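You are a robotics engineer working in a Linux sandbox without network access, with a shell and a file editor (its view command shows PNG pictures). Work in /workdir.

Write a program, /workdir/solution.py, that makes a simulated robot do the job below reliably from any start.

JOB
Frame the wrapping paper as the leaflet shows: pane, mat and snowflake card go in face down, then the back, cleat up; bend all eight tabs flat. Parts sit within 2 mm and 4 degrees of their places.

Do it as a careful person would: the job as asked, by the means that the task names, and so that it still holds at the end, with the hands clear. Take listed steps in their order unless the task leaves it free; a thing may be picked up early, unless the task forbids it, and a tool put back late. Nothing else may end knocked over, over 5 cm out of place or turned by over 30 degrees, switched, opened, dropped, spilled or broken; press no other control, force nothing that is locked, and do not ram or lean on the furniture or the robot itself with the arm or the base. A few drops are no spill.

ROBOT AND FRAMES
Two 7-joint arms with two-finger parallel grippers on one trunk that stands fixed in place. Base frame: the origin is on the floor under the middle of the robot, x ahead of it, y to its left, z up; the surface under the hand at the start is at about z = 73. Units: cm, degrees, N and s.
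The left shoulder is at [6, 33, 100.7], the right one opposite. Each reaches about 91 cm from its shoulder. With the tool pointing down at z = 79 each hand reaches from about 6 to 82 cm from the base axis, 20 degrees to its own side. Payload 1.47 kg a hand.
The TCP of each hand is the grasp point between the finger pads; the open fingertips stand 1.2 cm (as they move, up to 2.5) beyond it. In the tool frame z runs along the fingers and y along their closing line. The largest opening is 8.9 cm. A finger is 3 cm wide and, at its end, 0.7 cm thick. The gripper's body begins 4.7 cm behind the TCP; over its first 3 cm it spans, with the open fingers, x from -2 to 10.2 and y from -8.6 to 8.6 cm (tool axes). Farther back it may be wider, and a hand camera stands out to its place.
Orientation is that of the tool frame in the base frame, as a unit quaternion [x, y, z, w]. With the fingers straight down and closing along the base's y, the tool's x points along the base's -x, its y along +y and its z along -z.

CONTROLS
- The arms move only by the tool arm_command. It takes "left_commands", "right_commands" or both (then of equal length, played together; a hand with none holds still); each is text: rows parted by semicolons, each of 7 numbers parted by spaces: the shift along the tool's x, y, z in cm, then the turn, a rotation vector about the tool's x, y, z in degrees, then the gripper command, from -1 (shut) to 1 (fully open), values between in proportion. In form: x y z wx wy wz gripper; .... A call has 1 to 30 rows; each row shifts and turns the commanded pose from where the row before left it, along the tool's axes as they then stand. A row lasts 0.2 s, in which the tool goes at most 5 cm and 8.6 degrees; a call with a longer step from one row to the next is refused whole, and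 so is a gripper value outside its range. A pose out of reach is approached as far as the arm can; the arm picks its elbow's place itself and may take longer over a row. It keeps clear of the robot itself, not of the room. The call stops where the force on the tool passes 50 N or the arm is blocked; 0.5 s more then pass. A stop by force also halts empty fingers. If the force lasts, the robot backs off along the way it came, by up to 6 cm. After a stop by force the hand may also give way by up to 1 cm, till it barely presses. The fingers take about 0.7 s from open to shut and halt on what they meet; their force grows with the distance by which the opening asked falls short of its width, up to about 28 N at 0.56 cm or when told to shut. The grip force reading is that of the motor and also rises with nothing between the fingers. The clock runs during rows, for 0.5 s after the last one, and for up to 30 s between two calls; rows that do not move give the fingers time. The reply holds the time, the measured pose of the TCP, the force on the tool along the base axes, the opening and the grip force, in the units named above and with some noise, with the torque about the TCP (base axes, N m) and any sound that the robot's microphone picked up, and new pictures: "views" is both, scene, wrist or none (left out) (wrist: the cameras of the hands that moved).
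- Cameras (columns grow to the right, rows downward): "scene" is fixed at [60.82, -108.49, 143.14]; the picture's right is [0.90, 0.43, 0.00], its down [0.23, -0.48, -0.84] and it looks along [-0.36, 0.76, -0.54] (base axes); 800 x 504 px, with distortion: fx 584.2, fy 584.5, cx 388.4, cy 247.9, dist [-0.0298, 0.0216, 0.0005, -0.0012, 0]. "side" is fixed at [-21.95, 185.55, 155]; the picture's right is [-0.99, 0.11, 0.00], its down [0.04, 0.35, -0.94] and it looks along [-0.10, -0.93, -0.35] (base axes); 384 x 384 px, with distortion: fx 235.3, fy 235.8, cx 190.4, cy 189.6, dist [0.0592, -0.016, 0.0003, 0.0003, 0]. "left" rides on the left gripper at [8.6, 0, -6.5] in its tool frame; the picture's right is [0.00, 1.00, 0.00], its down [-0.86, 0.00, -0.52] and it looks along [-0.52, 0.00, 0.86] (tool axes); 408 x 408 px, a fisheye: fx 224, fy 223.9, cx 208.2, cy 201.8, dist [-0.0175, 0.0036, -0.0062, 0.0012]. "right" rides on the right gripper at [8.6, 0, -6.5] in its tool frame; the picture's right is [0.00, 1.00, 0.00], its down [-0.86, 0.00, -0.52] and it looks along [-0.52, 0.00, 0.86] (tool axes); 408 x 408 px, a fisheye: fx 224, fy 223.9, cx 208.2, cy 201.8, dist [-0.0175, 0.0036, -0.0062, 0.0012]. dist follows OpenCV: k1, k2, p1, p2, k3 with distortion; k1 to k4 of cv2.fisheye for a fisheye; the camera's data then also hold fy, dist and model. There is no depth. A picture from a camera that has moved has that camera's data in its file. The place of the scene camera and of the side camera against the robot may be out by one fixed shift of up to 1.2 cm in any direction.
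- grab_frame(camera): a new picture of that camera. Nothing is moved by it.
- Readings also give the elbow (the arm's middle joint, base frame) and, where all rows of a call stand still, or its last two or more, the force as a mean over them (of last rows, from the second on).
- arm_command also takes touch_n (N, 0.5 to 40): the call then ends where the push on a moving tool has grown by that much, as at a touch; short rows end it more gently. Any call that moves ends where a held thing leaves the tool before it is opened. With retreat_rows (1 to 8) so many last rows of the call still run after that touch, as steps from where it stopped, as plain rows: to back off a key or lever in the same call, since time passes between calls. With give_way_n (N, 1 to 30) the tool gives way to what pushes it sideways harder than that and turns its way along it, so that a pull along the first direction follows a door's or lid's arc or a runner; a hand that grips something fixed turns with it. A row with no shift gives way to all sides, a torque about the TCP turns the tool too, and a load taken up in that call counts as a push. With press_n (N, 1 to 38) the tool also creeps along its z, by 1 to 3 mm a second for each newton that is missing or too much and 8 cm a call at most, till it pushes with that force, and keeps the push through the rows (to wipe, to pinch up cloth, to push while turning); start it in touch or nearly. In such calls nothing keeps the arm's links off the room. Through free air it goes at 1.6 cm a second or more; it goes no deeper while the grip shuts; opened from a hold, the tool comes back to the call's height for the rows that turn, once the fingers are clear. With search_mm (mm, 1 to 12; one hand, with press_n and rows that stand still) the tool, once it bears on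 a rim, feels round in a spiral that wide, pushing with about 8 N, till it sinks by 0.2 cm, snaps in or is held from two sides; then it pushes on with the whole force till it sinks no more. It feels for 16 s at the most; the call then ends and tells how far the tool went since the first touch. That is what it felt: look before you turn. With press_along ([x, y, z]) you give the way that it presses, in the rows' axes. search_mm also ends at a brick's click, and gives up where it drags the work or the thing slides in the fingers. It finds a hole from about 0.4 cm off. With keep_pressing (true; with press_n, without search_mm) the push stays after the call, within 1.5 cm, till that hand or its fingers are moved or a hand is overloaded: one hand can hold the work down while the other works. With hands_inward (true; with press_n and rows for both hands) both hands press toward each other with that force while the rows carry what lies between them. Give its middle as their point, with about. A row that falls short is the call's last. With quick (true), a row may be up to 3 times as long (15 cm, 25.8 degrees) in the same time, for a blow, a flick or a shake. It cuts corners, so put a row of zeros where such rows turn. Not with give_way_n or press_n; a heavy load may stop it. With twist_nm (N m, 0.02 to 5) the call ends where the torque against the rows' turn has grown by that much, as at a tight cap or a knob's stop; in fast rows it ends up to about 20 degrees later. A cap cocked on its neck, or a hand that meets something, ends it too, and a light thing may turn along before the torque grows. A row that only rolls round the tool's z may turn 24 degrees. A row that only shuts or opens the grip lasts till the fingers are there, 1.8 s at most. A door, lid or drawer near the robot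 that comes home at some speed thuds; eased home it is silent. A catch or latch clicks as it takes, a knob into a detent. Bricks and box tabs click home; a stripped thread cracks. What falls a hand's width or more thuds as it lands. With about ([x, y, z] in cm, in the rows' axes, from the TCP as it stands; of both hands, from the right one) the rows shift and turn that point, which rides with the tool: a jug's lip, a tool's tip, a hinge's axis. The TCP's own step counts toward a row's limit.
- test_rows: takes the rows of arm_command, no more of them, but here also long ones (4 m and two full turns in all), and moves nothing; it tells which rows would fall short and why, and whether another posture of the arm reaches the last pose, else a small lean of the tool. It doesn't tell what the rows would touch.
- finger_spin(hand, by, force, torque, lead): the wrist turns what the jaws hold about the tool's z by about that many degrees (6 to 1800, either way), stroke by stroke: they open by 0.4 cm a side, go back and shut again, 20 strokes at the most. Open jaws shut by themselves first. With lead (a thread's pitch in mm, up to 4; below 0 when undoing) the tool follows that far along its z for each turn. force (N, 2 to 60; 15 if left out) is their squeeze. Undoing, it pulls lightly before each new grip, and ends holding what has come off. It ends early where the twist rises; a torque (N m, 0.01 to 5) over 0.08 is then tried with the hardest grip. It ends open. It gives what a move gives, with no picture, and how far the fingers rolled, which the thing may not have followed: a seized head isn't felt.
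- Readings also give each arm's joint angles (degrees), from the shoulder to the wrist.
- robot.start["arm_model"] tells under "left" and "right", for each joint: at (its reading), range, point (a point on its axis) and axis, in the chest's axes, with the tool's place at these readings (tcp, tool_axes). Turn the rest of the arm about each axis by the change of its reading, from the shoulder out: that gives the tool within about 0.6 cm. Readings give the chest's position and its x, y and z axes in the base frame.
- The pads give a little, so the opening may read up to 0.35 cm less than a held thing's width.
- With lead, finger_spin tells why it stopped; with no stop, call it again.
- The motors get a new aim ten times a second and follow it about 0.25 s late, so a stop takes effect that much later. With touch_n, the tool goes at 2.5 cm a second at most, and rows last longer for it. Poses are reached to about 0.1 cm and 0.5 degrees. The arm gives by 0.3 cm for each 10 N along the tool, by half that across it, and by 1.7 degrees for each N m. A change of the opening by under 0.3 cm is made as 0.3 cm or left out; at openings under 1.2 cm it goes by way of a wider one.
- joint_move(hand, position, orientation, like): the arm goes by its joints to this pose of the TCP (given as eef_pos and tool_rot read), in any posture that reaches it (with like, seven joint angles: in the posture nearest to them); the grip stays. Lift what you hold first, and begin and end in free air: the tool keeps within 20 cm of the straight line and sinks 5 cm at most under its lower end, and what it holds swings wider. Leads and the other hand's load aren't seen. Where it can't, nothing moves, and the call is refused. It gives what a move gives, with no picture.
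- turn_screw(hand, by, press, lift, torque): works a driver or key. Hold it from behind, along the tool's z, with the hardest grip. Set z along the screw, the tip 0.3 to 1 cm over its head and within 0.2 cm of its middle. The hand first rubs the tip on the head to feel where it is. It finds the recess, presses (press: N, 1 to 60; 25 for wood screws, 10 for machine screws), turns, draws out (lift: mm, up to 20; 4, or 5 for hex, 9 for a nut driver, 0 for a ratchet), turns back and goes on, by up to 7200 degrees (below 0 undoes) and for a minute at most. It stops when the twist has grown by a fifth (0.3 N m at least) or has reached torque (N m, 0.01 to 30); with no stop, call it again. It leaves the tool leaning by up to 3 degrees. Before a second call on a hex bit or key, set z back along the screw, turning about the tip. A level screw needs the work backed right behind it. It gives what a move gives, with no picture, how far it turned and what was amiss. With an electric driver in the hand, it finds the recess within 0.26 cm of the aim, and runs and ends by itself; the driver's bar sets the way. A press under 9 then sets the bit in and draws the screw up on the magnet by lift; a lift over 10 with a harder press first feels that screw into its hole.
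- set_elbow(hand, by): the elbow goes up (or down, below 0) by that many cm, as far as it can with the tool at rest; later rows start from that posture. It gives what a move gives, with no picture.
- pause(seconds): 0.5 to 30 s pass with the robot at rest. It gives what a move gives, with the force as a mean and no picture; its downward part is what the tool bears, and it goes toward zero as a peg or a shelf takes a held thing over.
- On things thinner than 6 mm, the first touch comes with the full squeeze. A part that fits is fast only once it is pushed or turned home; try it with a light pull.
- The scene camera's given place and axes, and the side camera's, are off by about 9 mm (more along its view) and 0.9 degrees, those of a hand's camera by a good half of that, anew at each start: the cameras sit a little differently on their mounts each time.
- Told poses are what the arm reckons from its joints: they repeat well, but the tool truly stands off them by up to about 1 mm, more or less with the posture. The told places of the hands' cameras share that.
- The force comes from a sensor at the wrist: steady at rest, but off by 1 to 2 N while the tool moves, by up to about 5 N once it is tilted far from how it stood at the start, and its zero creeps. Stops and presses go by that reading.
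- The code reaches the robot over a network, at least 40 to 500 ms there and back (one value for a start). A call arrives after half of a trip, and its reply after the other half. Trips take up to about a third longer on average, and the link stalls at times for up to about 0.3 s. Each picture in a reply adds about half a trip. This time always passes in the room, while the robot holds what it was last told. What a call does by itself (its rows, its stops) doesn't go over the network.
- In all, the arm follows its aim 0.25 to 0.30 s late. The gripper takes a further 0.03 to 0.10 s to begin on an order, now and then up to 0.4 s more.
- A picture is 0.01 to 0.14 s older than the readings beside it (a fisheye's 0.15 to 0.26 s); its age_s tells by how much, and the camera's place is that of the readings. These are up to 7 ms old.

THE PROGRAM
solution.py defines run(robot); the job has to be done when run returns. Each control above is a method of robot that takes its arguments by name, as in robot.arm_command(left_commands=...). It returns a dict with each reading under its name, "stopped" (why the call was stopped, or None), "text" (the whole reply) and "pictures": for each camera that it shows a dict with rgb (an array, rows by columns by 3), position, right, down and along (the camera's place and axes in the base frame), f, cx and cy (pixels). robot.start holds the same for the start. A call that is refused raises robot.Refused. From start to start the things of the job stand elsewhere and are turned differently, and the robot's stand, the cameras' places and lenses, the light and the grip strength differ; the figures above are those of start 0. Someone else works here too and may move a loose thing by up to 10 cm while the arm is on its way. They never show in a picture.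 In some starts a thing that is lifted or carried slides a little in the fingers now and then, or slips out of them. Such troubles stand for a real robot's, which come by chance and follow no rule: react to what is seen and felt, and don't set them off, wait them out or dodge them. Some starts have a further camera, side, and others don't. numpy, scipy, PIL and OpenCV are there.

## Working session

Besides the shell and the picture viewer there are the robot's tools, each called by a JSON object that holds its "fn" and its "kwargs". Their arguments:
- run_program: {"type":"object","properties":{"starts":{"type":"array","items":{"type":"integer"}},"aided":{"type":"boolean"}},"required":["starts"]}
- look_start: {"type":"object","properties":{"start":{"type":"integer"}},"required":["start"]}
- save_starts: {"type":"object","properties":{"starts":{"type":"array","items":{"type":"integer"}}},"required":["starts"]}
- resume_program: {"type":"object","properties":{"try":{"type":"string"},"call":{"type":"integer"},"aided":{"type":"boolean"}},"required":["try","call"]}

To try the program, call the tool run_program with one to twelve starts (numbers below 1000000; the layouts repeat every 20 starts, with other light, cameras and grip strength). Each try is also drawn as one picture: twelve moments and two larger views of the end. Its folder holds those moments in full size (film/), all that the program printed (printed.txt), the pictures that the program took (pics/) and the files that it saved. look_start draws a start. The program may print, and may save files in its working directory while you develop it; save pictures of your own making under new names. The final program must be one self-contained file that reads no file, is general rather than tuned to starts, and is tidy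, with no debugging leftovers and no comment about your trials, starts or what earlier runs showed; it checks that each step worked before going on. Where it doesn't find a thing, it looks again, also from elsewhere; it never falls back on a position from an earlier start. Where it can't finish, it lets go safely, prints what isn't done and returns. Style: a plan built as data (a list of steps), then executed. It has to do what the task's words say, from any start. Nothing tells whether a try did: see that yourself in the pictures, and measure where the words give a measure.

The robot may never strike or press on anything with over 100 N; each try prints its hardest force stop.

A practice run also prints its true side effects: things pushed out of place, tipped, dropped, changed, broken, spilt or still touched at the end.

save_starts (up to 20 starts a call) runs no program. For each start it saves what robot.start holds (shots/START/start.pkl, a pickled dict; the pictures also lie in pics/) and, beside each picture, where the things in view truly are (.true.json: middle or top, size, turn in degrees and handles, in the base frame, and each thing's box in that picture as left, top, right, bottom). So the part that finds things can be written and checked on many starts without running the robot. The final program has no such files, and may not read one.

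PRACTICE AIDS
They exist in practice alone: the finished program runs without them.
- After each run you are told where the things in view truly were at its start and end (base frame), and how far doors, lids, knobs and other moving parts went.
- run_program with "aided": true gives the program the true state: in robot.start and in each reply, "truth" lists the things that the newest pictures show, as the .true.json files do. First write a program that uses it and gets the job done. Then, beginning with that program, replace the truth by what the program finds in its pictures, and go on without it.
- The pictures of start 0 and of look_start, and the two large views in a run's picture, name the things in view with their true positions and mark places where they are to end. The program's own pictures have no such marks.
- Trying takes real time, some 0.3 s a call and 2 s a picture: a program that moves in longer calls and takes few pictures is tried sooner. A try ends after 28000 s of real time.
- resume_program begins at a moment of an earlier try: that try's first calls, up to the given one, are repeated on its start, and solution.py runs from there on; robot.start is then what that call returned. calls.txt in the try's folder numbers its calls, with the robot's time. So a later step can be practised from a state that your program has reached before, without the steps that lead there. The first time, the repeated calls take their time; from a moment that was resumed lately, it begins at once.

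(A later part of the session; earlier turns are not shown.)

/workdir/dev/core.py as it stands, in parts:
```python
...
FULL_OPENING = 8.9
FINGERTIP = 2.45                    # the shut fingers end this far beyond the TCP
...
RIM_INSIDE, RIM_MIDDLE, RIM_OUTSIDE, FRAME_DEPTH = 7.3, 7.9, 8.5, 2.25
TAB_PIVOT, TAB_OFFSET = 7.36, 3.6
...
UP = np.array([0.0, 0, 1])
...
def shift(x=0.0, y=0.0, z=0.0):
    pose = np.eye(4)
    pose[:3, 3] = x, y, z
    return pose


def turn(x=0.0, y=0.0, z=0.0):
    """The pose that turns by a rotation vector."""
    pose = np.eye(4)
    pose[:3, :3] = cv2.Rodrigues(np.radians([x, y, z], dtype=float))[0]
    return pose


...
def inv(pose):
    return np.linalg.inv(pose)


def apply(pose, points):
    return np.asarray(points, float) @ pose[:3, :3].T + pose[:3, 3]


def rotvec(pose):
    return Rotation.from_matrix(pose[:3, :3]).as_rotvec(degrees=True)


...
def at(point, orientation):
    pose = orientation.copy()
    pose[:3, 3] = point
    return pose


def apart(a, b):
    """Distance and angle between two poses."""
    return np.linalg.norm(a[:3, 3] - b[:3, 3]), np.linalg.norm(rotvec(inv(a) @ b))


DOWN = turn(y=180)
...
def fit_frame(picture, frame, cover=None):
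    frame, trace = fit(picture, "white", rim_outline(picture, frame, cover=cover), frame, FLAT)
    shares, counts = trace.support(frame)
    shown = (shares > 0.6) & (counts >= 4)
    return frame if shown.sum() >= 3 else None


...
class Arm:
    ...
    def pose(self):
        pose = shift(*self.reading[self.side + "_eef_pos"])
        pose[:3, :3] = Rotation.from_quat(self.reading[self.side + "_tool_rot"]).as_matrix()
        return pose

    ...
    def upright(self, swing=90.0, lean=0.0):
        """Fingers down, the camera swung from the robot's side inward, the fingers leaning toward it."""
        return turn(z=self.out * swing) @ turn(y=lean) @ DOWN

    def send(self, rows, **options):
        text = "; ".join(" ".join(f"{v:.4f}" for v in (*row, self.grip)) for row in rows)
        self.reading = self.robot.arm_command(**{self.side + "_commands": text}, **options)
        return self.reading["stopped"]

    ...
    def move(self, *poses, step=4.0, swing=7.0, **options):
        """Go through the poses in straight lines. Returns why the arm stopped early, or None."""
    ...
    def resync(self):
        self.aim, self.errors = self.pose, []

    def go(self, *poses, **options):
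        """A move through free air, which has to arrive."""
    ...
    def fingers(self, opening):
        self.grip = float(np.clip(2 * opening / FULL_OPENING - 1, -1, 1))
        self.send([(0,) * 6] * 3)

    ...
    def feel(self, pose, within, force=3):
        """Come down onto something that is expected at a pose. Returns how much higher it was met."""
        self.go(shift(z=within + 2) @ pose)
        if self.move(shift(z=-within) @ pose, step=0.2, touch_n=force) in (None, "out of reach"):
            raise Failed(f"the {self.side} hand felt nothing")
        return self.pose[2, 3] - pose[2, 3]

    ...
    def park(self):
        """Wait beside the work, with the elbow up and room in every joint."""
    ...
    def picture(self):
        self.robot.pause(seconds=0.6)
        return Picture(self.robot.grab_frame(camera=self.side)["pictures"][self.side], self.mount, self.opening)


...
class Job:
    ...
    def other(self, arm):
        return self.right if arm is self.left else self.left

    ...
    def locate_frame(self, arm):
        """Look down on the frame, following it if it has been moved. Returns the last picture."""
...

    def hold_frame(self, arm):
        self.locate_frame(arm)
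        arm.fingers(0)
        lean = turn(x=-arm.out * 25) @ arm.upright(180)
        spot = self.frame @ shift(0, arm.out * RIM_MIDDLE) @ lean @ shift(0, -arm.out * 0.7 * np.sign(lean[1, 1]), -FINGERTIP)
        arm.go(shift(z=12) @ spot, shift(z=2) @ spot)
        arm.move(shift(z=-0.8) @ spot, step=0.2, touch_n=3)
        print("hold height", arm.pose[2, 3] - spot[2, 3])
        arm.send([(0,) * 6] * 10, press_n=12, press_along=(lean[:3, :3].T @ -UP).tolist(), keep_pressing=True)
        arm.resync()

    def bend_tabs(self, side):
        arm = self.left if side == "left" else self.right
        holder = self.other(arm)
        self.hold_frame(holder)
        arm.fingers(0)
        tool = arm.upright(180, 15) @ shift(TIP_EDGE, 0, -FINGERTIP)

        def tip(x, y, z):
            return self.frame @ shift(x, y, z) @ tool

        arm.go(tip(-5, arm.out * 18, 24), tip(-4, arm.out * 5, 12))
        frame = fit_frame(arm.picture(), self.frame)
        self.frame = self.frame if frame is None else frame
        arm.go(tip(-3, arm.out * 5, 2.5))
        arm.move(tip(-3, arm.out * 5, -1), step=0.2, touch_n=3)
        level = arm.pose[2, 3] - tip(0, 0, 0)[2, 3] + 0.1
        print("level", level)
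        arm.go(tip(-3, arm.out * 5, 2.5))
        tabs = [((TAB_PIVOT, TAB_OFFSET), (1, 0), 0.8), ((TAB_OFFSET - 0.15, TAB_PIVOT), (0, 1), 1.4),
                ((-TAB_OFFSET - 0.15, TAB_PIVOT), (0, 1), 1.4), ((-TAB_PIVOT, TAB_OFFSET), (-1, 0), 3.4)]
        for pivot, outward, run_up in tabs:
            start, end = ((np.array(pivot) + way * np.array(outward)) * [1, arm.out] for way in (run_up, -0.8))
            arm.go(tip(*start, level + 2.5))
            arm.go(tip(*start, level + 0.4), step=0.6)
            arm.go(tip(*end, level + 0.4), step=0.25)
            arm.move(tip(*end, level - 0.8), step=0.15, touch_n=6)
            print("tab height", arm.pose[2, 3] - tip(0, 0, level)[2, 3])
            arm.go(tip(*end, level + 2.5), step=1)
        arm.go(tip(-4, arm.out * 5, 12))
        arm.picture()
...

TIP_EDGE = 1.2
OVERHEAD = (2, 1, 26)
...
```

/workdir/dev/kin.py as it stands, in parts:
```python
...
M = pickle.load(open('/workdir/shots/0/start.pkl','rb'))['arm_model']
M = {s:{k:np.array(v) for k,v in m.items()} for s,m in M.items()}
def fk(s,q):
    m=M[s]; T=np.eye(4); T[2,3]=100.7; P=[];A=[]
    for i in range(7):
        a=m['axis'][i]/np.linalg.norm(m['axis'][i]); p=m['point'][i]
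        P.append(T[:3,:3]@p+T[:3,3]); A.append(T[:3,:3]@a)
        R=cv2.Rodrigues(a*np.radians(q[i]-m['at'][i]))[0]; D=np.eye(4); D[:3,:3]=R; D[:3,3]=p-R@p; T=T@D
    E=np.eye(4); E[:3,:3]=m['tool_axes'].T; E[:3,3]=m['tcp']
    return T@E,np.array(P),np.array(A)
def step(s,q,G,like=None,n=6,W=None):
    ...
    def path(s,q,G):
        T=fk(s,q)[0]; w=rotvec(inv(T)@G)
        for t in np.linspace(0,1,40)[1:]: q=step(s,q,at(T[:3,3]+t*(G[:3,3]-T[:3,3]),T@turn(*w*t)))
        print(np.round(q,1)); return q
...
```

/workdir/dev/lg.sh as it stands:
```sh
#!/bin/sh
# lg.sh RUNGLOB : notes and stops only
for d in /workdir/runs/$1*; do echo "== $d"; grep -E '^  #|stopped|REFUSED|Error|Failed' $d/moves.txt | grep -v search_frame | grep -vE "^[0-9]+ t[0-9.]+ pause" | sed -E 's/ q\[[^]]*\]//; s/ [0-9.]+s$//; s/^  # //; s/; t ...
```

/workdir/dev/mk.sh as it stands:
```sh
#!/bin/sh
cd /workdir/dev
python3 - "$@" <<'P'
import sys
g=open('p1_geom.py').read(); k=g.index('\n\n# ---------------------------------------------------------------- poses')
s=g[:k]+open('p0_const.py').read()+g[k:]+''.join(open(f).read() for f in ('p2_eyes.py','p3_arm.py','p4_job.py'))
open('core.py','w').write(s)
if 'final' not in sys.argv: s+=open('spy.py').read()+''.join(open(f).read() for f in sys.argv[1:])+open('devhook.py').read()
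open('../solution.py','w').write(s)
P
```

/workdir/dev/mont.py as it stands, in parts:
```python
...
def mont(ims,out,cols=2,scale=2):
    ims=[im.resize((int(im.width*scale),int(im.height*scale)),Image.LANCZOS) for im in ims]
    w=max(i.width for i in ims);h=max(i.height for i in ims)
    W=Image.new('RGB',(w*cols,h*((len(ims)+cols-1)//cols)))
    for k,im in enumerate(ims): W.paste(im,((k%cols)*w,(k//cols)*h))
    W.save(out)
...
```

{"fn": "resume_program", "kwargs": {"try": "015_start31", "call": 181, "aided": true}}

```text
start 31: the program ran to its end; ended at 347 s after 61 calls; force stops 0; side effects: wf frame is still touched; picture: runs/016_start31/film.png
truly, at the start (base frame, cm): clear pane middle [55.3, 30.0, 81.5], turned -90.0 degrees; green window mat middle [70.3, 30.0, 81.5], turned -90.0 degrees; snowflake paper card middle [72.3, -16.0, 81.5], turned -90.0 degrees; cleated frame back middle [59.7, -23.8, 74.7], turned 163.0 degrees; white picture frame middle [62.4, 7.0, 75.0], turned -90.0 degrees; picture project board middle [70.4, 7.0, 75.1], turned -90.0 degrees
truly, at the end (base frame, cm): clear pane middle [63.1, 7.0, 75.0], turned -90.0 degrees; green window mat middle [63.0, 7.0, 75.3], turned -90.0 degrees; snowflake paper card middle [63.0, 6.8, 75.6], turned -90.0 degrees; cleated frame back middle [63.0, 6.9, 76.6], turned -90.0 degrees; lower left white frame tab middle [59.4, 14.4, 76.7], turned to 95.0 degrees (shut 0.0, open 100.0); upper left white frame tab middle [66.6, 14.4, 76.7], turned to 95.0 degrees (shut 0.0, open 100.0); white picture frame middle [63.0, 7.0, 75.0], turned -90.0 degrees; picture project board middle [70.4, 7.0, 75.1], turned -90.0 degrees; far right white frame tab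 middle [69.8, 3.3, 76.1], turned to -0.0 degrees (shut 0.0, open 100.0); near right white frame tab middle [55.6, 3.4, 76.7], turned to 95.0 degrees (shut 0.0, open 100.0); lower right white frame tab middle [59.4, -0.4, 76.7], turned to 95.0 degrees (shut 0.0, open 100.0); upper right white frame tab middle [66.6, -0.5, 76.7], turned to 95.0 degrees (shut 0.0, open 100.0); picture leaflet middle [87.5, 7.0, 87.2], turned -90.0 degrees; shirt gift box middle [70.2, 56.5, 74.7], turned -90.0 degrees; grooved corner post middle [79.8, 34.7, 45.0], turned -90.0 degrees; folded green t-shirt middle [73.3, 56.6, 74.4], turned -90.0 degrees
truly, parts that move: near right white frame tab turns from 0 (shut) to 100 (open) degrees: 95 at the start, 95 to 95 on the way, 95 at the end; upper right white frame tab turns from 0 (shut) to 100 (open) degrees: 95 at the start, 95 to 95 on the way, 95 at the end; lower right white frame tab turns from 0 (shut) to 100 (open) degrees: 95 at the start, 95 to 95 on the way, 95 at the end; lower left white frame tab turns from 0 (shut) to 100 (open) degrees: 95 at the start, 95 to 95 on the way, 95 at the end; upper left white frame tab turns from 0 (shut) to 100 (open) degrees: 95 at the start, 95 to 95 on the way, 95 at the end; far left white frame tab turns from 0 (shut) to 100 (open) degrees: 95 at the start, 95 to 95 on the way, 95 at the end; far right white frame tab turns from 0 (shut) to 100 (open) degrees: -0 at the start, -0 to -0 on the way, -0 at the end
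```

```bash
cd /workdir; grep -E "PRINT|EXC|Error|Failed" runs/016*/moves.txt | cut -c10-150; python3 - <<'E'
import pickle,glob,sys
from PIL import Image
sys.path.insert(0,'dev'); from mont import mont
L=pickle.load(open(glob.glob('runs/016*')[0]+'/shots.pkl','rb'))
mont([Image.fromarray(L[i]['rgb'][130:334,104:312]) for i in (2,8,12)]+[Image.fromarray(L[-2]['rgb'][100:304,104:312])],'v/m.png',4,1.8)
E
```

```text
 8.00 [ 8.03 -3.62  0.37] [0.8 0.7 0.4] tab None frame [62.9, 7.0] -90.0
 7.80 [ 7.84 -3.68  0.37] [ 1.6 -0.2  1.2] tab None frame [62.9, 7.0] -90.0
 7.60 [ 7.65 -3.62  0.32] [ 1.4 -0.5  0.6] tab None frame [62.9, 7.0] -90.0
 7.40 [ 7.58 -3.66  0.37] [3.8 0.2 0. ] tab None frame [62.9, 7.0] -90.0
 7.20 [ 7.5  -3.72  0.44] [5.5 0.5 0.4] tab None frame [62.9, 7.0] -90.0
 7.00 [ 7.18 -3.71  0.47] [ 3.5 -0.2  1.5] tab None frame [62.9, 7.0] -90.0
 6.80 [ 6.99 -3.64  0.45] [ 2.5 -0.5  1.7] tab None frame [62.9, 7.0] -90.0
 6.60 [ 6.6  -3.63  0.39] [0.9 0.7 2.1] tab None frame [62.9, 7.0] -90.0
 6.40 [ 6.38 -3.68  0.35] [-0.5  0.5  0.6] tab None frame [62.9, 7.0] -90.0
 6.20 [ 6.26 -3.67  0.32] [0.  0.4 0.3] tab None frame [62.9, 7.0] -90.0
 z 0.20 [ 6.47 -3.57  0.34] [-1.6  1.   2.7] tab None frame [62.9, 7.0] -90.0
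 z 0.00 [ 6.44 -3.59  0.24] [-2.5 -0.1  3.9] tab None frame [62.9, 7.0] -90.0
 z -0.20 [ 6.5  -3.57  0.02] [-4.  -0.1  5.3] tab None frame [63.0, 7.0] -90.0
 z -0.40 [ 6.51 -3.57  0.01] [-3.9 -0.8  6.7] tab None frame [63.0, 7.0] -90.0
```

View /workdir/v/m.png

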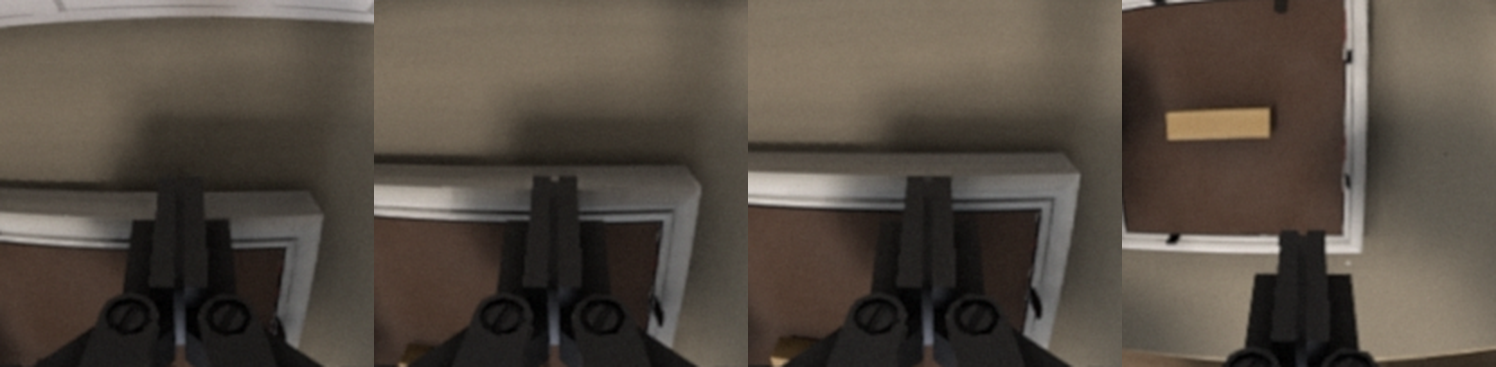

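```bash
cd /workdir/dev
python3 - <<'E'
s=open('p4_job.py').read()
a=s.index("    def hold_frame"); b=s.index("TIP_EDGE = 1.2")
s=s[:a]+'''    def hold_frame(self, arm):
        """Press on the middle of the rim on the arm's own side, and keep pressing."""
        self.locate_frame(arm)
        arm.fingers(0)
        lean = turn(x=-arm.out * 25) @ arm.upright(180)
        spot = self.frame @ shift(0, arm.out * RIM_MIDDLE) @ lean @ shift(0, -0.7 * arm.out * np.sign(lean[1, 1]), -FINGERTIP)
        arm.go(shift(z=12) @ spot)
        print("hold height", arm.feel(spot, 0.8))
        arm.send([(0,) * 6] * 10, press_n=28, press_along=(lean[:3, :3].T @ -UP).tolist(), keep_pressing=True)

    def bend_tabs(self, side):
        arm = self.left if side == "left" else self.right
        holder = self.other(arm)
        self.hold_frame(holder)
        arm.fingers(0)
        tool = arm.upright(180, 15) @ shift(TIP_EDGE, 0, -FINGERTIP)

        def tip(x, y, z):
            return self.frame @ shift(x, arm.out * y, z) @ tool

        arm.go(tip(-5, 18, 24), tip(-6, 2, 12))
        frame = fit_frame(arm.picture(), self.frame)
        self.frame = self.frame if frame is None else frame
        level = arm.feel(tip(-3, 5, 0), 0.8) + 0.1
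        print("level", level)
        arm.go(tip(-3, 5, 2.5))
        tabs = [((TAB_PIVOT, TAB_OFFSET), (1, 0), 1.0), ((TAB_OFFSET - 0.15, TAB_PIVOT), (0, 1), 1.4),
                ((-TAB_OFFSET - 0.15, TAB_PIVOT), (0, 1), 1.4), ((-TAB_PIVOT, TAB_OFFSET), (-1, 0), 3.4)]
        for pivot, outward, run_up in tabs:
            start, end = (np.array(pivot) + way * np.array(outward) for way in (run_up, -0.85))
            arm.go(tip(*start, level + 2.5))
            arm.go(tip(*start, level + 0.5), step=0.6)
            arm.move(tip(*end, level + 0.4), step=0.2)
            arm.move(tip(*end, level - 1.2), step=0.15, touch_n=12)
            print("tab height", arm.pose[2, 3] - tip(0, 0, level)[2, 3])
            arm.go(tip(*end, level + 2.5), step=1)
        arm.go(tip(-6, 2, 12))
        arm.picture()
        arm.go(tip(-5, 18, 24))
        arm.park()
        holder.resync()
        holder.move(shift(z=8) @ holder.aim, step=1.5)
        holder.resync()
        holder.fingers(FULL_OPENING)
        self.locate_frame(holder)
        holder.park()


'''+s[b:]
s=s.replace("TIP_EDGE = 1.2","TIP_EDGE = 1.1")
open('p4_job.py','w').write(s)
E
./mk.sh
```

```text
(no output)
```

{"fn": "run_program", "kwargs": {"starts": [21,22,23,24,25,26], "aided": true}}

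```text
start 21: the program ran to its end; ended at 497 s after 277 calls; force stops 0; side effects: none; picture: runs/017_start21/film.png
truly, at the start (base frame, cm): clear pane middle [50.3, 30.0, 81.5], turned -90.0 degrees; green window mat middle [65.3, 30.0, 81.5], turned -90.0 degrees; snowflake paper card middle [67.3, -16.0, 81.5], turned -90.0 degrees; cleated frame back middle [55.3, -24.1, 74.7], turned -73.0 degrees; white picture frame middle [57.4, 7.0, 75.0], turned -90.0 degrees; picture project board middle [65.4, 7.0, 75.1], turned -90.0 degrees; peppermint box middle [43.0, 58.0, 74.4], turned -180.0 degrees; picture leaflet middle [82.5, 7.0, 87.2], turned -90.0 degrees; shirt gift box middle [65.2, 56.5, 74.7], turned -90.0 degrees
truly, at the end (base frame, cm): clear pane middle [57.9, 7.3, 75.0], turned -90.0 degrees; green window mat middle [58.0, 7.3, 75.3], turned -90.0 degrees; cleated frame back middle [57.9, 7.2, 76.6], turned -90.0 degrees; lower left white frame tab middle [54.3, 14.0, 76.1], turned to -0.0 degrees (shut 0.0, open 100.0); peppermint box middle [43.0, 58.0, 74.4], turned -180.0 degrees; near left white frame tab middle [51.1, 10.8, 76.1], turned to -0.0 degrees (shut 0.0, open 100.0); upper left white frame tab middle [61.5, 14.0, 76.1], turned to -0.0 degrees (shut 0.0, open 100.0); near right white frame tab middle [51.0, 3.6, 76.3], turned to 15.4 degrees (shut 0.0, open 100.0)
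truly, parts that move: upper right white frame tab turns from 0 (shut) to 100 (open) degrees: 95 at the start, -0 to 95 on the way, -0 at the end; near right white frame tab turns from 0 (shut) to 100 (open) degrees: 95 at the start, 13.4 to 95 on the way, 15.4 at the end; lower right white frame tab turns from 0 (shut) to 100 (open) degrees: 95 at the start, -0 to 95 on the way, -0 at the end; upper left white frame tab turns from 0 (shut) to 100 (open) degrees: 95 at the start, -0 to 95 on the way, -0 at the end; far left white frame tab turns from 0 (shut) to 100 (open) degrees: 95 at the start, -0 to 95 on the way, -0 at the end; far right white frame tab turns from 0 (shut) to 100 (open) degrees: 95 at the start, -0 to 95 on the way, -0 at the end; near left white frame tab turns from 0 (shut) to 100 (open) degrees: 95 at the start, -0 to 95 on the way, -0 at the end; lower left white frame tab turns from 0 (shut) to 100 (open) degrees: 95 at the start, -0 to 95 on the way, -0 at the end

start 22: the program ran to its end; ended at 250 s after 172 calls; force stops 0; side effects: wf backing is still touched; picture: runs/017_start22/film.png
truly, at the start (base frame, cm): clear pane middle [45.3, 15.0, 81.5], turned -90.0 degrees; green window mat middle [60.3, 15.0, 81.5], turned -90.0 degrees; snowflake paper card middle [62.3, -31.0, 81.5], turned -90.0 degrees; cleated frame back middle [42.2, -36.0, 74.7], turned -170.0 degrees; lower left white frame tab middle [48.8, -0.6, 76.7], turned to 95.0 degrees (shut 0.0, open 100.0); upper left white frame tab middle [56.0, -0.6, 76.7], turned to 95.0 degrees (shut 0.0, open 100.0); white picture frame middle [52.4, -8.0, 75.0], turned -90.0 degrees; picture project board middle [60.4, -8.0, 75.1], turned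 -90.0 degrees; picture leaflet middle [77.5, -8.0, 87.2], turned -90.0 degrees; peppermint box middle [38.0, 43.0, 74.4], turned -180.0 degrees; shirt gift box middle [60.2, 41.5, 74.7], turned -90.0 degrees
truly, at the end (base frame, cm): clear pane middle [52.6, -7.9, 75.0], turned -90.0 degrees; green window mat middle [52.6, -8.0, 75.3], turned -90.0 degrees; snowflake paper card middle [52.6, -8.1, 75.6], turned -90.0 degrees; cleated frame back middle [52.5, -10.5, 80.2], turned -90.0 degrees; white picture frame middle [52.5, -8.0, 75.0], turned -90.0 degrees; upper left white frame tab middle [56.1, -0.6, 76.7], turned to 95.0 degrees (shut 0.0, open 100.0); lower left white frame tab middle [48.9, -0.6, 76.7], turned to 95.0 degrees (shut 0.0, open 100.0); picture project board middle [60.4, -8.0, 75.1], turned -90.0 degrees; picture leaflet middle [77.5, -8.0, 87.2], turned -90.0 degrees; peppermint box middle [38.0, 43.0, 74.4], turned -180.0 degrees; shirt gift box middle [60.2, 41.5, 74.7], turned -90.0 degrees; folded green t-shirt middle [63.3, 41.6, 74.4], turned -90.0 degrees
truly, parts that move: lower left white frame tab turns from 0 (shut) to 100 (open) degrees: 95 at the start, 95 to 95 on the way, 95 at the end; upper left white frame tab turns from 0 (shut) to 100 (open) degrees: 95 at the start, 95 to 95 on the way, 95 at the end; lower right white frame tab turns from 0 (shut) to 100 (open) degrees: 95 at the start, 95 to 95 on the way, 95 at the end; upper right white frame tab turns from 0 (shut) to 100 (open) degrees: 95 at the start, 95 to 95 on the way, 95 at the end; far left white frame tab turns from 0 (shut) to 100 (open) degrees: 95 at the start, 95 to 95 on the way, 95 at the end; far right white frame tab turns from 0 (shut) to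 100 (open) degrees: 95 at the start, 95 to 95 on the way, 95 at the end; near right white frame tab turns from 0 (shut) to 100 (open) degrees: 95 at the start, 95 to 95 on the way, 95 at the end; near left white frame tab turns from 0 (shut) to 100 (open) degrees: 95 at the start, 95 to 95 on the way, 95 at the end
 File "solution.py", line 626, in lay_back
    self.measure_held(arm, arm.picture(), BACK, (1, 0, 2) if arm is self.right else (3, 0, 2))
    ~~~~~~~~~~~~~~~~~^^^^^^^^^^^^^^^^^^^^^^^^^^^^^^^^^^^^^^^^^^^^^^^^^^^^^^^^^^^^^^^^^^^^^^^^^
  File "solution.py", line 548, in measure_held
    raise Failed(f"the {part.name} is not seen in the fingers")
<run_path>.Failed: the back is not seen in the fingers

start 23: the program ran to its end; ended at 218 s after 146 calls; force stops 0; side effects: wf paper is still touched; picture: runs/017_start23/film.png
truly, at the start (base frame, cm): clear pane middle [40.3, 15.0, 81.5], turned -90.0 degrees; green window mat middle [55.3, 15.0, 81.5], turned -90.0 degrees; snowflake paper card middle [57.3, -31.0, 81.5], turned -90.0 degrees; cleated frame back middle [44.6, -29.3, 74.7], turned -152.0 degrees; lower left white frame tab middle [43.8, -0.6, 76.7], turned to 95.0 degrees (shut 0.0, open 100.0); upper left white frame tab middle [51.0, -0.6, 76.7], turned to 95.0 degrees (shut 0.0, open 100.0); lower right white frame tab middle [43.8, -15.4, 76.7], turned to 95.0 degrees (shut 0.0, open 100.0); upper right white frame tab middle [51.0, -15.4, 76.7], turned to 95.0 degrees (shut 0.0, open 100.0); white picture frame middle [47.4, -8.0, 75.0], turned -90.0 degrees; picture project board middle [55.4, -8.0, 75.1], turned -90.0 degrees; picture leaflet middle [72.5, -8.0, 87.2], turned -90.0 degrees; shirt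 gift box middle [55.2, 41.5, 74.7], turned -90.0 degrees; folded green t-shirt middle [58.3, 41.6, 74.4], turned -90.0 degrees; peppermint box middle [33.0, 43.0, 74.4], turned -180.0 degrees
truly, at the end (base frame, cm): clear pane middle [47.6, -7.8, 75.0], turned -90.0 degrees; green window mat middle [47.6, -7.9, 75.3], turned -90.0 degrees; snowflake paper card middle [46.8, -7.9, 81.2], turned -90.0 degrees; cleated frame back middle [44.6, -29.3, 74.7], turned -152.0 degrees; near right white frame tab middle [40.1, -11.6, 76.7], turned to 95.0 degrees (shut 0.0, open 100.0); near left white frame tab middle [40.1, -4.4, 76.7], turned to 95.0 degrees (shut 0.0, open 100.0); lower right white frame tab middle [43.9, -15.4, 76.7], turned to 95.0 degrees (shut 0.0, open 100.0); lower left white frame tab middle [43.9, -0.5, 76.7], turned to 95.0 degrees (shut 0.0, open 100.0); white picture frame middle [47.5, -8.0, 75.0], turned -90.0 degrees; upper right white frame tab middle [51.1, -15.4, 76.7], turned to 95.0 degrees (shut 0.0, open 100.0); far right white frame tab middle [54.9, -11.6, 76.7], turned to 95.0 degrees (shut 0.0, open 100.0); far left white frame tab middle [54.9, -4.4, 76.7], turned to 95.0 degrees (shut 0.0, open 100.0); picture project board middle [55.4, -8.0, 75.1], turned -90.0 degrees; picture leaflet middle [72.5, -8.0, 87.2], turned -90.0 degrees
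truly, parts that move: lower left white frame tab turns from 0 (shut) to 100 (open) degrees: 95 at the start, 95 to 95 on the way, 95 at the end; upper left white frame tab turns from 0 (shut) to 100 (open) degrees: 95 at the start, 95 to 95 on the way, 95 at the end; lower right white frame tab turns from 0 (shut) to 100 (open) degrees: 95 at the start, 95 to 95 on the way, 95 at the end; upper right white frame tab turns from 0 (shut) to 100 (open) degrees: 95 at the start, 95 to 95 on the way, 95 at the end; far left white frame tab turns from 0 (shut) to 100 (open) degrees: 95 at the start, 95 to 95 on the way, 95 at the end; far right white frame tab turns from 0 (shut) to 100 (open) degrees: 95 at the start, 95 to 95 on the way, 95 at the end; near right white frame tab turns from 0 (shut) to 100 (open) degrees: 95 at the start, 95 to 95 on the way, 95 at the end; near left white frame tab turns from 0 (shut) to 100 (open) degrees: 95 at the start, 95 to 95 on the way, 95 at the end
~^^^^^
  File "solution.py", line 707, in run
    action(job, *arguments)
    ~~~~~~^^^^^^^^^^^^^^^^^
  File "solution.py", line 568, in lay_sheet
    arm.go(*map(arm.placing, way), step=1)
    ~~~~~~^^^^^^^^^^^^^^^^^^^^^^^^^^^^^^^^
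  File "solution.py", line 378, in go
    raise Failed(f"the {self.side} arm did not arrive: {stopped}")
<run_path>.Failed: the right arm did not arrive: out of reach

start 24: the program ran to its end; ended at 99 s after 63 calls; force stops 0; side effects: wf pane is still touched; picture: runs/017_start24/film.png
truly, at the start (base frame, cm): clear pane middle [40.3, 25.0, 81.5], turned -90.0 degrees; green window mat middle [55.3, 25.0, 81.5], turned -90.0 degrees; snowflake paper card middle [57.3, -21.0, 81.5], turned -90.0 degrees; cleated frame back middle [37.7, -23.6, 74.7], turned -14.0 degrees; white picture frame middle [47.4, 2.0, 75.0], turned -90.0 degrees; picture project board middle [55.4, 2.0, 75.1], turned -90.0 degrees; picture leaflet middle [72.5, 2.0, 87.2], turned -90.0 degrees
truly, at the end (base frame, cm): clear pane middle [43.3, 2.0, 82.5], turned -90.0 degrees; green window mat middle [55.3, 25.0, 81.5], turned -90.0 degrees; snowflake paper card middle [57.3, -21.0, 81.5], turned -90.0 degrees; cleated frame back middle [37.7, -23.6, 74.7], turned -14.0 degrees; near right white frame tab middle [40.0, -1.6, 76.7], turned to 95.0 degrees (shut 0.0, open 100.0); lower right white frame tab middle [43.8, -5.4, 76.7], turned to 95.0 degrees (shut 0.0, open 100.0); white picture frame middle [47.4, 2.0, 75.0], turned -90.0 degrees; upper right white frame tab middle [51.0, -5.4, 76.7], turned to 95.0 degrees (shut 0.0, open 100.0); far right white frame tab middle [54.8, -1.6, 76.7], turned to 95.0 degrees (shut 0.0, open 100.0); upper left white frame tab middle [51.0, 9.4, 76.7], turned to 95.0 degrees (shut 0.0, open 100.0); far left white frame tab middle [54.8, 5.6, 76.7], turned to 95.0 degrees (shut 0.0, open 100.0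); picture project board middle [55.4, 2.0, 75.1], turned -90.0 degrees; picture leaflet middle [72.5, 2.0, 87.2], turned -90.0 degrees
truly, parts that move: upper right white frame tab turns from 0 (shut) to 100 (open) degrees: 95 at the start, 95 to 95 on the way, 95 at the end; lower right white frame tab turns from 0 (shut) to 100 (open) degrees: 95 at the start, 95 to 95 on the way, 95 at the end; upper left white frame tab turns from 0 (shut) to 100 (open) degrees: 95 at the start, 95 to 95 on the way, 95 at the end; far left white frame tab turns from 0 (shut) to 100 (open) degrees: 95 at the start, 95 to 95 on the way, 95 at the end; far right white frame tab turns from 0 (shut) to 100 (open) degrees: 95 at the start, 95 to 95 on the way, 95 at the end; near left white frame tab turns from 0 (shut) to 100 (open) degrees: 95 at the start, 95 to 95 on the way, 95 at the end; lower left white frame tab turns from 0 (shut) to 100 (open) degrees: 95 at the start, 95 to 95 on the way, 95 at the end; near right white frame tab turns from 0 (shut) to 100 (open) degrees: 95 at the start, 95 to 95 on the way, 95 at the end
^^^^^^^^^^^^^^^^^^^^^^^^^^^^^^^^^
  File "solution.py", line 390, in settle
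    self.go(at(pose[:3, 3] + 0.3 * UP, turn(z=1.5) @ pose), step=2.5, swing=5)
    ~~~~~~~^^^^^^^^^^^^^^^^^^^^^^^^^^^^^^^^^^^^^^^^^^^^^^^^^^^^^^^^^^^^^^^^^^^
  File "solution.py", line 378, in go
    raise Failed(f"the {self.side} arm did not arrive: {stopped}")
<run_path>.Failed: the left arm did not arrive: out of reach

start 25: the program ran to its end; ended at 475 s after 281 calls; force stops 0; side effects: none; picture: runs/017_start25/film.png
truly, at the start (base frame, cm): clear pane middle [50.3, 30.0, 81.5], turned -90.0 degrees; green window mat middle [65.3, 30.0, 81.5], turned -90.0 degrees; snowflake paper card middle [67.3, -16.0, 81.5], turned -90.0 degrees; cleated frame back middle [47.7, -14.3, 74.7], turned -21.0 degrees; white picture frame middle [57.4, 7.0, 75.0], turned -90.0 degrees; peppermint box middle [43.0, 58.0, 74.4], turned -180.0 degrees; picture project board middle [65.4, 7.0, 75.1], turned -90.0 degrees; shirt gift box middle [65.2, 56.5, 74.7], turned -90.0 degrees; folded green t-shirt middle [68.3, 56.6, 74.4], turned -90.0 degrees; picture leaflet middle [82.5, 7.0, 87.2], turned -90.0 degrees
truly, at the end (base frame, cm): clear pane middle [58.3, 7.2, 75.0], turned -90.0 degrees; green window mat middle [58.3, 7.2, 75.3], turned -90.0 degrees; snowflake paper card middle [58.3, 7.1, 75.6], turned -90.0 degrees; cleated frame back middle [58.2, 7.2, 76.6], turned -90.0 degrees; lower left white frame tab middle [54.5, 13.9, 76.1], turned to -0.0 degrees (shut 0.0, open 100.0); peppermint box middle [43.0, 58.0, 74.4], turned -180.0 degrees; near left white frame tab middle [51.4, 10.7, 76.2], turned to 4.3 degrees (shut 0.0, open 100.0); upper left white frame tab middle [61.7, 14.0, 76.1], turned to -0.0 degrees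 (shut 0.0, open 100.0); near right white frame tab middle [51.4, 3.5, 76.1], turned to -0.0 degrees (shut 0.0, open 100.0)
truly, parts that move: lower right white frame tab turns from 0 (shut) to 100 (open) degrees: 95 at the start, -0 to 95 on the way, -0 at the end; upper left white frame tab turns from 0 (shut) to 100 (open) degrees: 95 at the start, -0 to 95 on the way, -0 at the end; upper right white frame tab turns from 0 (shut) to 100 (open) degrees: 95 at the start, -0 to 95 on the way, -0 at the end; far left white frame tab turns from 0 (shut) to 100 (open) degrees: 95 at the start, -0 to 95 on the way, -0 at the end; far right white frame tab turns from 0 (shut) to 100 (open) degrees: 95 at the start, -0 to 95 on the way, -0 at the end; near left white frame tab turns from 0 (shut) to 100 (open) degrees: 95 at the start, 4.3 to 95 on the way, 4.3 at the end; lower left white frame tab turns from 0 (shut) to 100 (open) degrees: 95 at the start, -0 to 95 on the way, -0 at the end; near right white frame tab turns from 0 (shut) to 100 (open) degrees: 95 at the start, -0 to 95 on the way, -0 at the end

start 26: the program ran to its end; ended at 130 s after 82 calls; force stops 0; side effects: wf pane is still touched; picture: runs/017_start26/film.png
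truly, at the start (base frame, cm): clear pane middle [35.3, 25.0, 81.5], turned -90.0 degrees; green window mat middle [50.3, 25.0, 81.5], turned -90.0 degrees; snowflake paper card middle [52.3, -21.0, 81.5], turned -90.0 degrees; cleated frame back middle [34.4, -25.4, 74.7], turned -161.0 degrees; upper right white frame tab middle [46.0, -5.4, 76.7], turned to 95.0 degrees (shut 0.0, open 100.0); lower right white frame tab middle [38.8, -5.4, 76.7], turned to 95.0 degrees (shut 0.0, open 100.0); picture leaflet middle [67.5, 2.0, 87.2], turned -90.0 degrees; near right white frame tab middle [35.0, -1.6, 76.7], turned to 95.0 degrees (shut 0.0, open 100.0); upper left white frame tab middle [46.0, 9.4, 76.7], turned to 95.0 degrees (shut 0.0, open 100.0); white picture frame middle [42.4, 2.0, 75.0], turned -90.0 degrees; near left white frame tab middle [35.0, 5.6, 76.7], turned to 95.0 degrees (shut 0.0, open 100.0); lower left white frame tab middle [38.8, 9.4, 76.7], turned to 95.0 degrees (shut 0.0, open 100.0); picture project board middle [50.4, 2.0, 75.1], turned -90.0 degrees; folded green t-shirt middle [53.3, 51.6, 74.4], turned -90.0 degrees; red t-shirt middle [91.0, 15.0, 76.6], its own corners (two of the hem, then the upper outer ends) [[83.1, 14.5, 73.5], [90.3, 15.3, 73.5], [95.9, 5.1, 73.5], [85.5, 22.7, 73.5]], the middle of its top edge [99.4, 12.7, 73.9], 20% lying open; shirt gift box middle [50.2, 51.5, 74.7], turned -90.0 degrees
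truly, at the end (base frame, cm): clear pane middle [42.3, 2.0, 77.8], turned -90.0 degrees; green window mat middle [50.3, 25.0, 81.5], turned -90.0 degrees; snowflake paper card middle [52.3, -21.0, 81.5], turned -90.0 degrees; cleated frame back middle [34.4, -25.4, 74.7], turned -161.0 degrees; near right white frame tab middle [35.0, -1.5, 76.7], turned to 95.0 degrees (shut 0.0, open 100.0); lower left white frame tab middle [38.8, 9.5, 76.7], turned to 95.0 degrees (shut 0.0, open 100.0); lower right white frame tab middle [38.8, -5.4, 76.7], turned to 95.0 degrees (shut 0.0, open 100.0); white picture frame middle [42.4, 2.1, 75.0], turned -90.0 degrees; upper left white frame tab middle [46.0, 9.5, 76.7], turned to 95.0 degrees (shut 0.0, open 100.0); upper right white frame tab middle [46.0, -5.4, 76.7], turned to 95.0 degrees (shut 0.0, open 100.0); far left white frame tab middle [49.8, 5.7, 76.7], turned to 95.0 degrees (shut 0.0, open 100.0); far right white frame tab middle [49.8, -1.5, 76.7], turned to 95.0 degrees (shut 0.0, open 100.0); picture project board middle [50.4, 2.0, 75.1], turned -90.0 degrees; picture leaflet middle [67.5, 2.0, 87.2], turned -90.0 degrees
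truly, parts that move: upper right white frame tab turns from 0 (shut) to 100 (open) degrees: 95 at the start, 95 to 95 on the way, 95 at the end; lower right white frame tab turns from 0 (shut) to 100 (open) degrees: 95 at the start, 95 to 95 on the way, 95 at the end; near right white frame tab turns from 0 (shut) to 100 (open) degrees: 95 at the start, 95 to 95 on the way, 95 at the end; upper left white frame tab turns from 0 (shut) to 100 (open) degrees: 95 at the start, 95 to 95 on the way, 95 at the end; near left white frame tab turns from 0 (shut) to 100 (open) degrees: 95 at the start, 95 to 95 on the way, 95 at the end; lower left white frame tab turns from 0 (shut) to 100 (open) degrees: 95 at the start, 95 to 95 on the way, 95 at the end; far right white frame tab turns from 0 (shut) to 100 (open) degrees: 95 at the start, 95 to 95 on the way, 95 at the end; far left white frame tab turns from 0 (shut) to 100 (open) degrees: 95 at the start, 95 to 95 on the way, 95 at the end
py", line 765, in run
    try: _run(spy)
         ~~~~^^^^^
  File "solution.py", line 707, in run
    action(job, *arguments)
    ~~~~~~^^^^^^^^^^^^^^^^^
  File "solution.py", line 575, in lay_sheet
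    arm.go(*way)
    ~~~~~~^^^^^^
  File "solution.py", line 378, in go
    raise Failed(f"the {self.side} arm did not arrive: {stopped}")
<run_path>.Failed: the left arm did not arrive: out of reach
```

```bash
cd /workdir; for s in 23 24 26; do echo == $s; grep -E "^[0-9]+ t[0-9.]+ arm_c" runs/017_start$s/moves.txt | tail -4 | cut -c1-420; done; dev/lg.sh 017_start22 | tail -7 | head -4;  dev/lg.sh 017_start2[15] | grep PRINT | tr '\n' ' ' | sed 's/PRINT//g'
```

```text
== 23
139 t210.8 arm_c l [49.45, -0.35, 93.63] F[-0.5, 0.0, 0.1] w2.99 q[31, 10, 1, 111, 15, 50, -65]  
142 t213.3 arm_c r [37.65, -7.96, 84.61] F[2.2, -1.5, 2.0] w0.29 q[-26, -81, 94, 164, -46, -16, 45]  
143 t214.3 arm_c r [37.73, -8.04, 84.33] F[2.5, -1.6, 2.6] w0.29 q[-26, -78, 95, 163, -46, -13, 45]  
146 t217.9 arm_c r [39.54, -8.01, 84.1] F[2.5, -2.0, 1.8] w0.29 q[-31, -76, 105, 165, -7, -16, 14]  right hand out of reach, approached as far as the arm can: row 3 (row 3: the arm would meet the robot's body; short by 0.8 cm and 0.0 degrees)
== 24
58 t89.7 arm_c l [38.68, 25.06, 93.28] F[0.3, -0.2, -0.7] w0.23 q[19, -26, -5, 148, -3, 54, -73]  
59 t93.2 arm_c l [36.1, 2.01, 85.34] F[-0.3, -0.1, -0.2] w0.23 q[-24, -68, 97, 156, -31, 1, 29]  
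60 t96.4 arm_c r [49.53, -5.79, 93.73] F[0.2, -0.2, -0.1] w8.88 q[30, 5, -2, 117, 17, 51, -73]  
63 t98.7 arm_c l [36.09, 1.98, 85.39] F[0.2, 0.2, -0.5] w0.23 q[-24, -68, 97, 156, -31, 1, 29]  left hand out of reach, approached as far as the arm can: row 1 (row 1: the arm would meet the robot's body; short by 1.8 cm and 2.0 degrees)
== 26
78 t123.2 arm_c l [35.42, 2.12, 82.21] F[0.8, -1.0, 0.8] w3.01 q[-24, -73, 106, 157, -13, -1, 21]  
79 t125.0 arm_c r [44.5, -5.53, 96.99] F[0.3, 0.1, -0.2] w8.89 q[31, -5, -1, 124, 16, 53, -68]  
80 t127.4 arm_c r [37.93, -34.07, 105.92] F[-0.1, -0.4, -0.2] w8.89 q[16, -32, -14, 130, -7, 81, -84]  
82 t129.4 arm_c l [35.41, 2.12, 82.21] F[0.7, -1.1, 0.9] w3.01 q[-24, -73, 106, 157, -13, -1, 21]  left hand out of reach, approached as far as the arm can: row 1 (row 1: the arm would meet the robot's body; short by 0.1 cm and 4.0 degrees)
find_back back [42.16, -36.0, 74.05] h-80.49 true [42.2, -36.0, 74.7] y-170.0 t0
find_held back [52.4, -10.48, 79.84] h-0.04 true [52.4, -10.4, 80.5] y-90.0 t0
fit_frame frame [52.48, -8.1, 76.15] h-0.06 true [52.5, -8.0, 75.0] y-90.0 t0
find_held back NONE
 back height 0.05  hold height -0.19  level 0.01  tab height 0.02  tab height -0.01  tab height 0.01  tab height 0.15  hold height -0.13  level -0.07  tab height 0.01  tab height -0.01  tab height -0.01  tab height 0.07  back height 0.02  hold height -0.11  level -0.00  tab height 0.09  tab height 0.03  tab height 0.01  tab height 0.08  hold height -0.11  level -0.00  tab height 0.05  tab height 0.03  tab height 0.03  tab height 0.11 
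```

```bash
cd /workdir/dev
cat > t6.py <<'E'
from kin import *
from core import *
import sys
LAY={6:(42.4,2),3:(47.4,-8),4:(47.4,2),14:None,0:(52.4,-3),9:(57.4,12),11:(62.4,7),15:(57.4,-8)}
import json
def frame(st): return [t for c in ('scene','left','right') for t in json.load(open(f'../shots/{st}/pics/000_{c}.true.json'))['things'] if 'picture frame' in t['name']][0]['centre'][:2]
FR=sorted({tuple(frame(s)) for s in range(20)})
def run(side,Fxy,dx,way,like):
    o=1 if side=='left' else -1; F=shift(*Fxy,76.15); up=lambda s=90,l=0: turn(z=o*s)@turn(y=l)@DOWN
    G=shift(-14.9)@turn(y=-90)@up(); P=lambda x,y,z,p: F@shift(x,o*y,z)@turn(y=p)@G
    h=at([38,o*34,106],up()); q=step(side,step(side,like,h,like=like,n=60),h,n=10); w=[99,99,99]; lo,hi=M[side]['range'].T
    put=way[-1][3]; N=apply(F,[7-14.4*np.cos(np.radians(put)),0,14.4*np.sin(np.radians(put))-1])
    for g in [P(dx-.8,23,3,87),P(dx-.8,23,-1.7,94),P(dx-.8,23,2.3,87)]+[P(*v) for v in way]+[P(7,0,-1,put),P(7,0,-1,put)]:
        T=fk(side,q)[0]; r=rotvec(inv(T)@g); n=int(max(2,apart(T,g)[0]/2,apart(T,g)[1]/4))
        for t in np.linspace(0,1,n+1)[1:]:
            q=step(side,q,at(T[:3,3]+t*(g[:3,3]-T[:3,3]),T@turn(*r*t))); w=np.minimum(w,[min((q-lo).min(),(hi-q).min()),q[5],99])
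    E,Pt,A=fk(side,q)
    return w,q,Pt
if __name__=='__main__':
  print(FR)
  for like in ([17,-32,-14,130,-8,81,-84],[-103,59,134,127,-39,100,-49]):
    for way in ([(0,10,4,60),(2.5,0,3.5,22)],[(3,0,4,85),(4,0,3.5,22)],[(5,-3,4,85),(5,-3,4,50),(5,0,3.5,28)]):
      print(like,way)
      for side,dx,f in (('left',-7.1,(42.4,2)),('left',-7.1,(47.4,2)),('left',-7.1,(47.4,12)),('right',9.9,(47.4,-8)),('right',9.9,(42.4,-3))):
        w,q,Pt=run(side,f,dx,way,like); print('  ',side,f,w[:2].round(),q.round().astype(int),'elbow',Pt[3].round(),'wrist',Pt[5].round())
E
python3 t6.py
```

```text
[(42.4, 2.0), (47.4, -8.0), (47.4, -3.0), (47.4, 2.0), (47.4, 7.0), (52.4, -8.0), (52.4, -3.0), (52.4, 2.0), (52.4, 7.0), (57.4, -8.0), (57.4, -3.0), (57.4, 7.0), (57.4, 12.0), (62.4, 7.0)]
[17, -32, -14, 130, -8, 81, -84] [(0, 10, 4, 60), (2.5, 0, 3.5, 22)]
   left (42.4, 2) [14. -1.] [-26 -75 108 155 -17  -1  27] elbow [-18.  16. 107.] wrist [14.  9. 93.]
   left (47.4, 2) [20. -9.] [-38 -80 104 150 -37  -9  41] elbow [-14.  11. 105.] wrist [20.  8. 95.]
   left (47.4, 12) [  2. -27.] [-38 -84 114 167  -5 -27  19] elbow [-14.  11. 102.] wrist [19. 19. 92.]
   right (47.4, -8) [ 10. -20.] [-36 -85 107 161 -24 -20  33] elbow [-15. -12. 102.] wrist [ 19. -14.  94.]
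   right (42.4, -3) [13. -2.] [-26 -74 105 156 -31  -2  38] elbow [-17. -16. 107.] wrist [14. -9. 94.]
[17, -32, -14, 130, -8, 81, -84] [(3, 0, 4, 85), (4, 0, 3.5, 22)]
   left (42.4, 2) [25. 30.] [  35   20   37  148 -105   75   70] elbow [ 16.  22. 127.] wrist [15.  5. 97.]
   left (47.4, 2) [32. 29.] [  46   19   18  144 -111   66   70] elbow [ 15.  22. 127.] wrist [20.  5. 97.]
   left (47.4, 12) [16. 16.] [  11   12   42  160 -124   68   75] elbow [ 15.  28. 129.] wrist [20. 14. 97.]
   right (47.4, -8) [22. 23.] [  35   13   23  154 -117   66   74] elbow [ 14. -25. 128.] wrist [ 20. -10.  97.]
   right (42.4, -3) [28. 30.] [  39   18   32  150 -105   72   72] elbow [ 14. -23. 127.] wrist [15. -5. 97.]
[17, -32, -14, 130, -8, 81, -84] [(5, -3, 4, 85), (5, -3, 4, 50), (5, 0, 3.5, 28)]
   left (42.4, 2) [25. 35.] [  39   11   29  148 -102   60   64] elbow [ 12.  25. 129.] wrist [ 18.   5. 100.]
   left (47.4, 2) [33. 33.] [  48   13   11  144 -108   54   64] elbow [ 13.  24. 128.] wrist [ 23.   5. 100.]
   left (47.4, 12) [19. 22.] [  19    2   28  159 -122   51   71] elbow [ 11.  29. 130.] wrist [ 23.  15. 100.]
   right (47.4, -8) [24. 28.] [  40    6   13  153 -115   52   68] elbow [ 12. -27. 129.] wrist [ 23. -11. 100.]
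   right (42.4, -3) [28. 35.] [  44    9   22  150 -102   59   65] elbow [ 11. -25. 129.] wrist [ 18.  -6. 100.]
[-103, 59, 134, 127, -39, 100, -49] [(0, 10, 4, 60), (2.5, 0, 3.5, 22)]
   left (42.4, 2) [11. 50.] [-88 -17 160 147 -99  59  74] elbow [  7.  20. 127.] wrist [15.  4. 97.]
   left (47.4, 2) [26. 46.] [ -83  -22  146  143 -105   50   75] elbow [  7.  18. 126.] wrist [20.  4. 97.]
   left (47.4, 12) [10. 52.] [ -75  -15  130  158 -120   52   85] elbow [  7.  22. 128.] wrist [21. 13. 97.]
   right (47.4, -8) [17. 51.] [ -82  -17  141  152 -114   52   80] elbow [  8. -20. 128.] wrist [21. -9. 97.]
   right (42.4, -3) [16. 53.] [ -84  -17  155  149 -100   58   75] elbow [  7. -20. 127.] wrist [15. -5. 97.]
[-103, 59, 134, 127, -39, 100, -49] [(3, 0, 4, 85), (4, 0, 3.5, 22)]
   left (42.4, 2) [29. 42.] [-70 -20 142 147 -97  53  74] elbow [  4.  19. 127.] wrist [15.  4. 97.]
   left (47.4, 2) [33. 35.] [ -64  -30  127  142 -102   40   78] elbow [  2.  15. 124.] wrist [20.  4. 97.]
   left (47.4, 12) [15. 46.] [ -72  -16  127  158 -120   51   85] elbow [  7.  21. 128.] wrist [21. 13. 97.]
   right (47.4, -8) [22. 45.] [ -66  -23  125  152 -113   45   84] elbow [  4. -18. 127.] wrist [21. -9. 97.]
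   right (42.4, -3) [28. 47.] [-63 -22 134 149 -97  50  76] elbow [  3. -19. 127.] wrist [15. -5. 97.]
[-103, 59, 134, 127, -39, 100, -49] [(5, -3, 4, 85), (5, -3, 4, 50), (5, 0, 3.5, 28)]
   left (42.4, 2) [29. 43.] [-65 -15 131 148 -96  46  67] elbow [  5.  22. 128.] wrist [ 18.   5. 100.]
   left (47.4, 2) [34. 32.] [ -61  -27  118  142 -101   32   70] elbow [  3.  17. 126.] wrist [ 23.   5. 100.]
   left (47.4, 12) [17. 47.] [ -72   -4  120  158 -121   47   73] elbow [  9.  27. 130.] wrist [ 23.  14. 100.]
   right (47.4, -8) [23. 39.] [ -62  -16  115  151 -113   39   75] elbow [  5. -22. 128.] wrist [ 23. -10. 100.]
   right (42.4, -3) [28. 44.] [-59 -15 125 149 -97  44  68] elbow [  4. -22. 128.] wrist [ 18.  -6. 100.]
```

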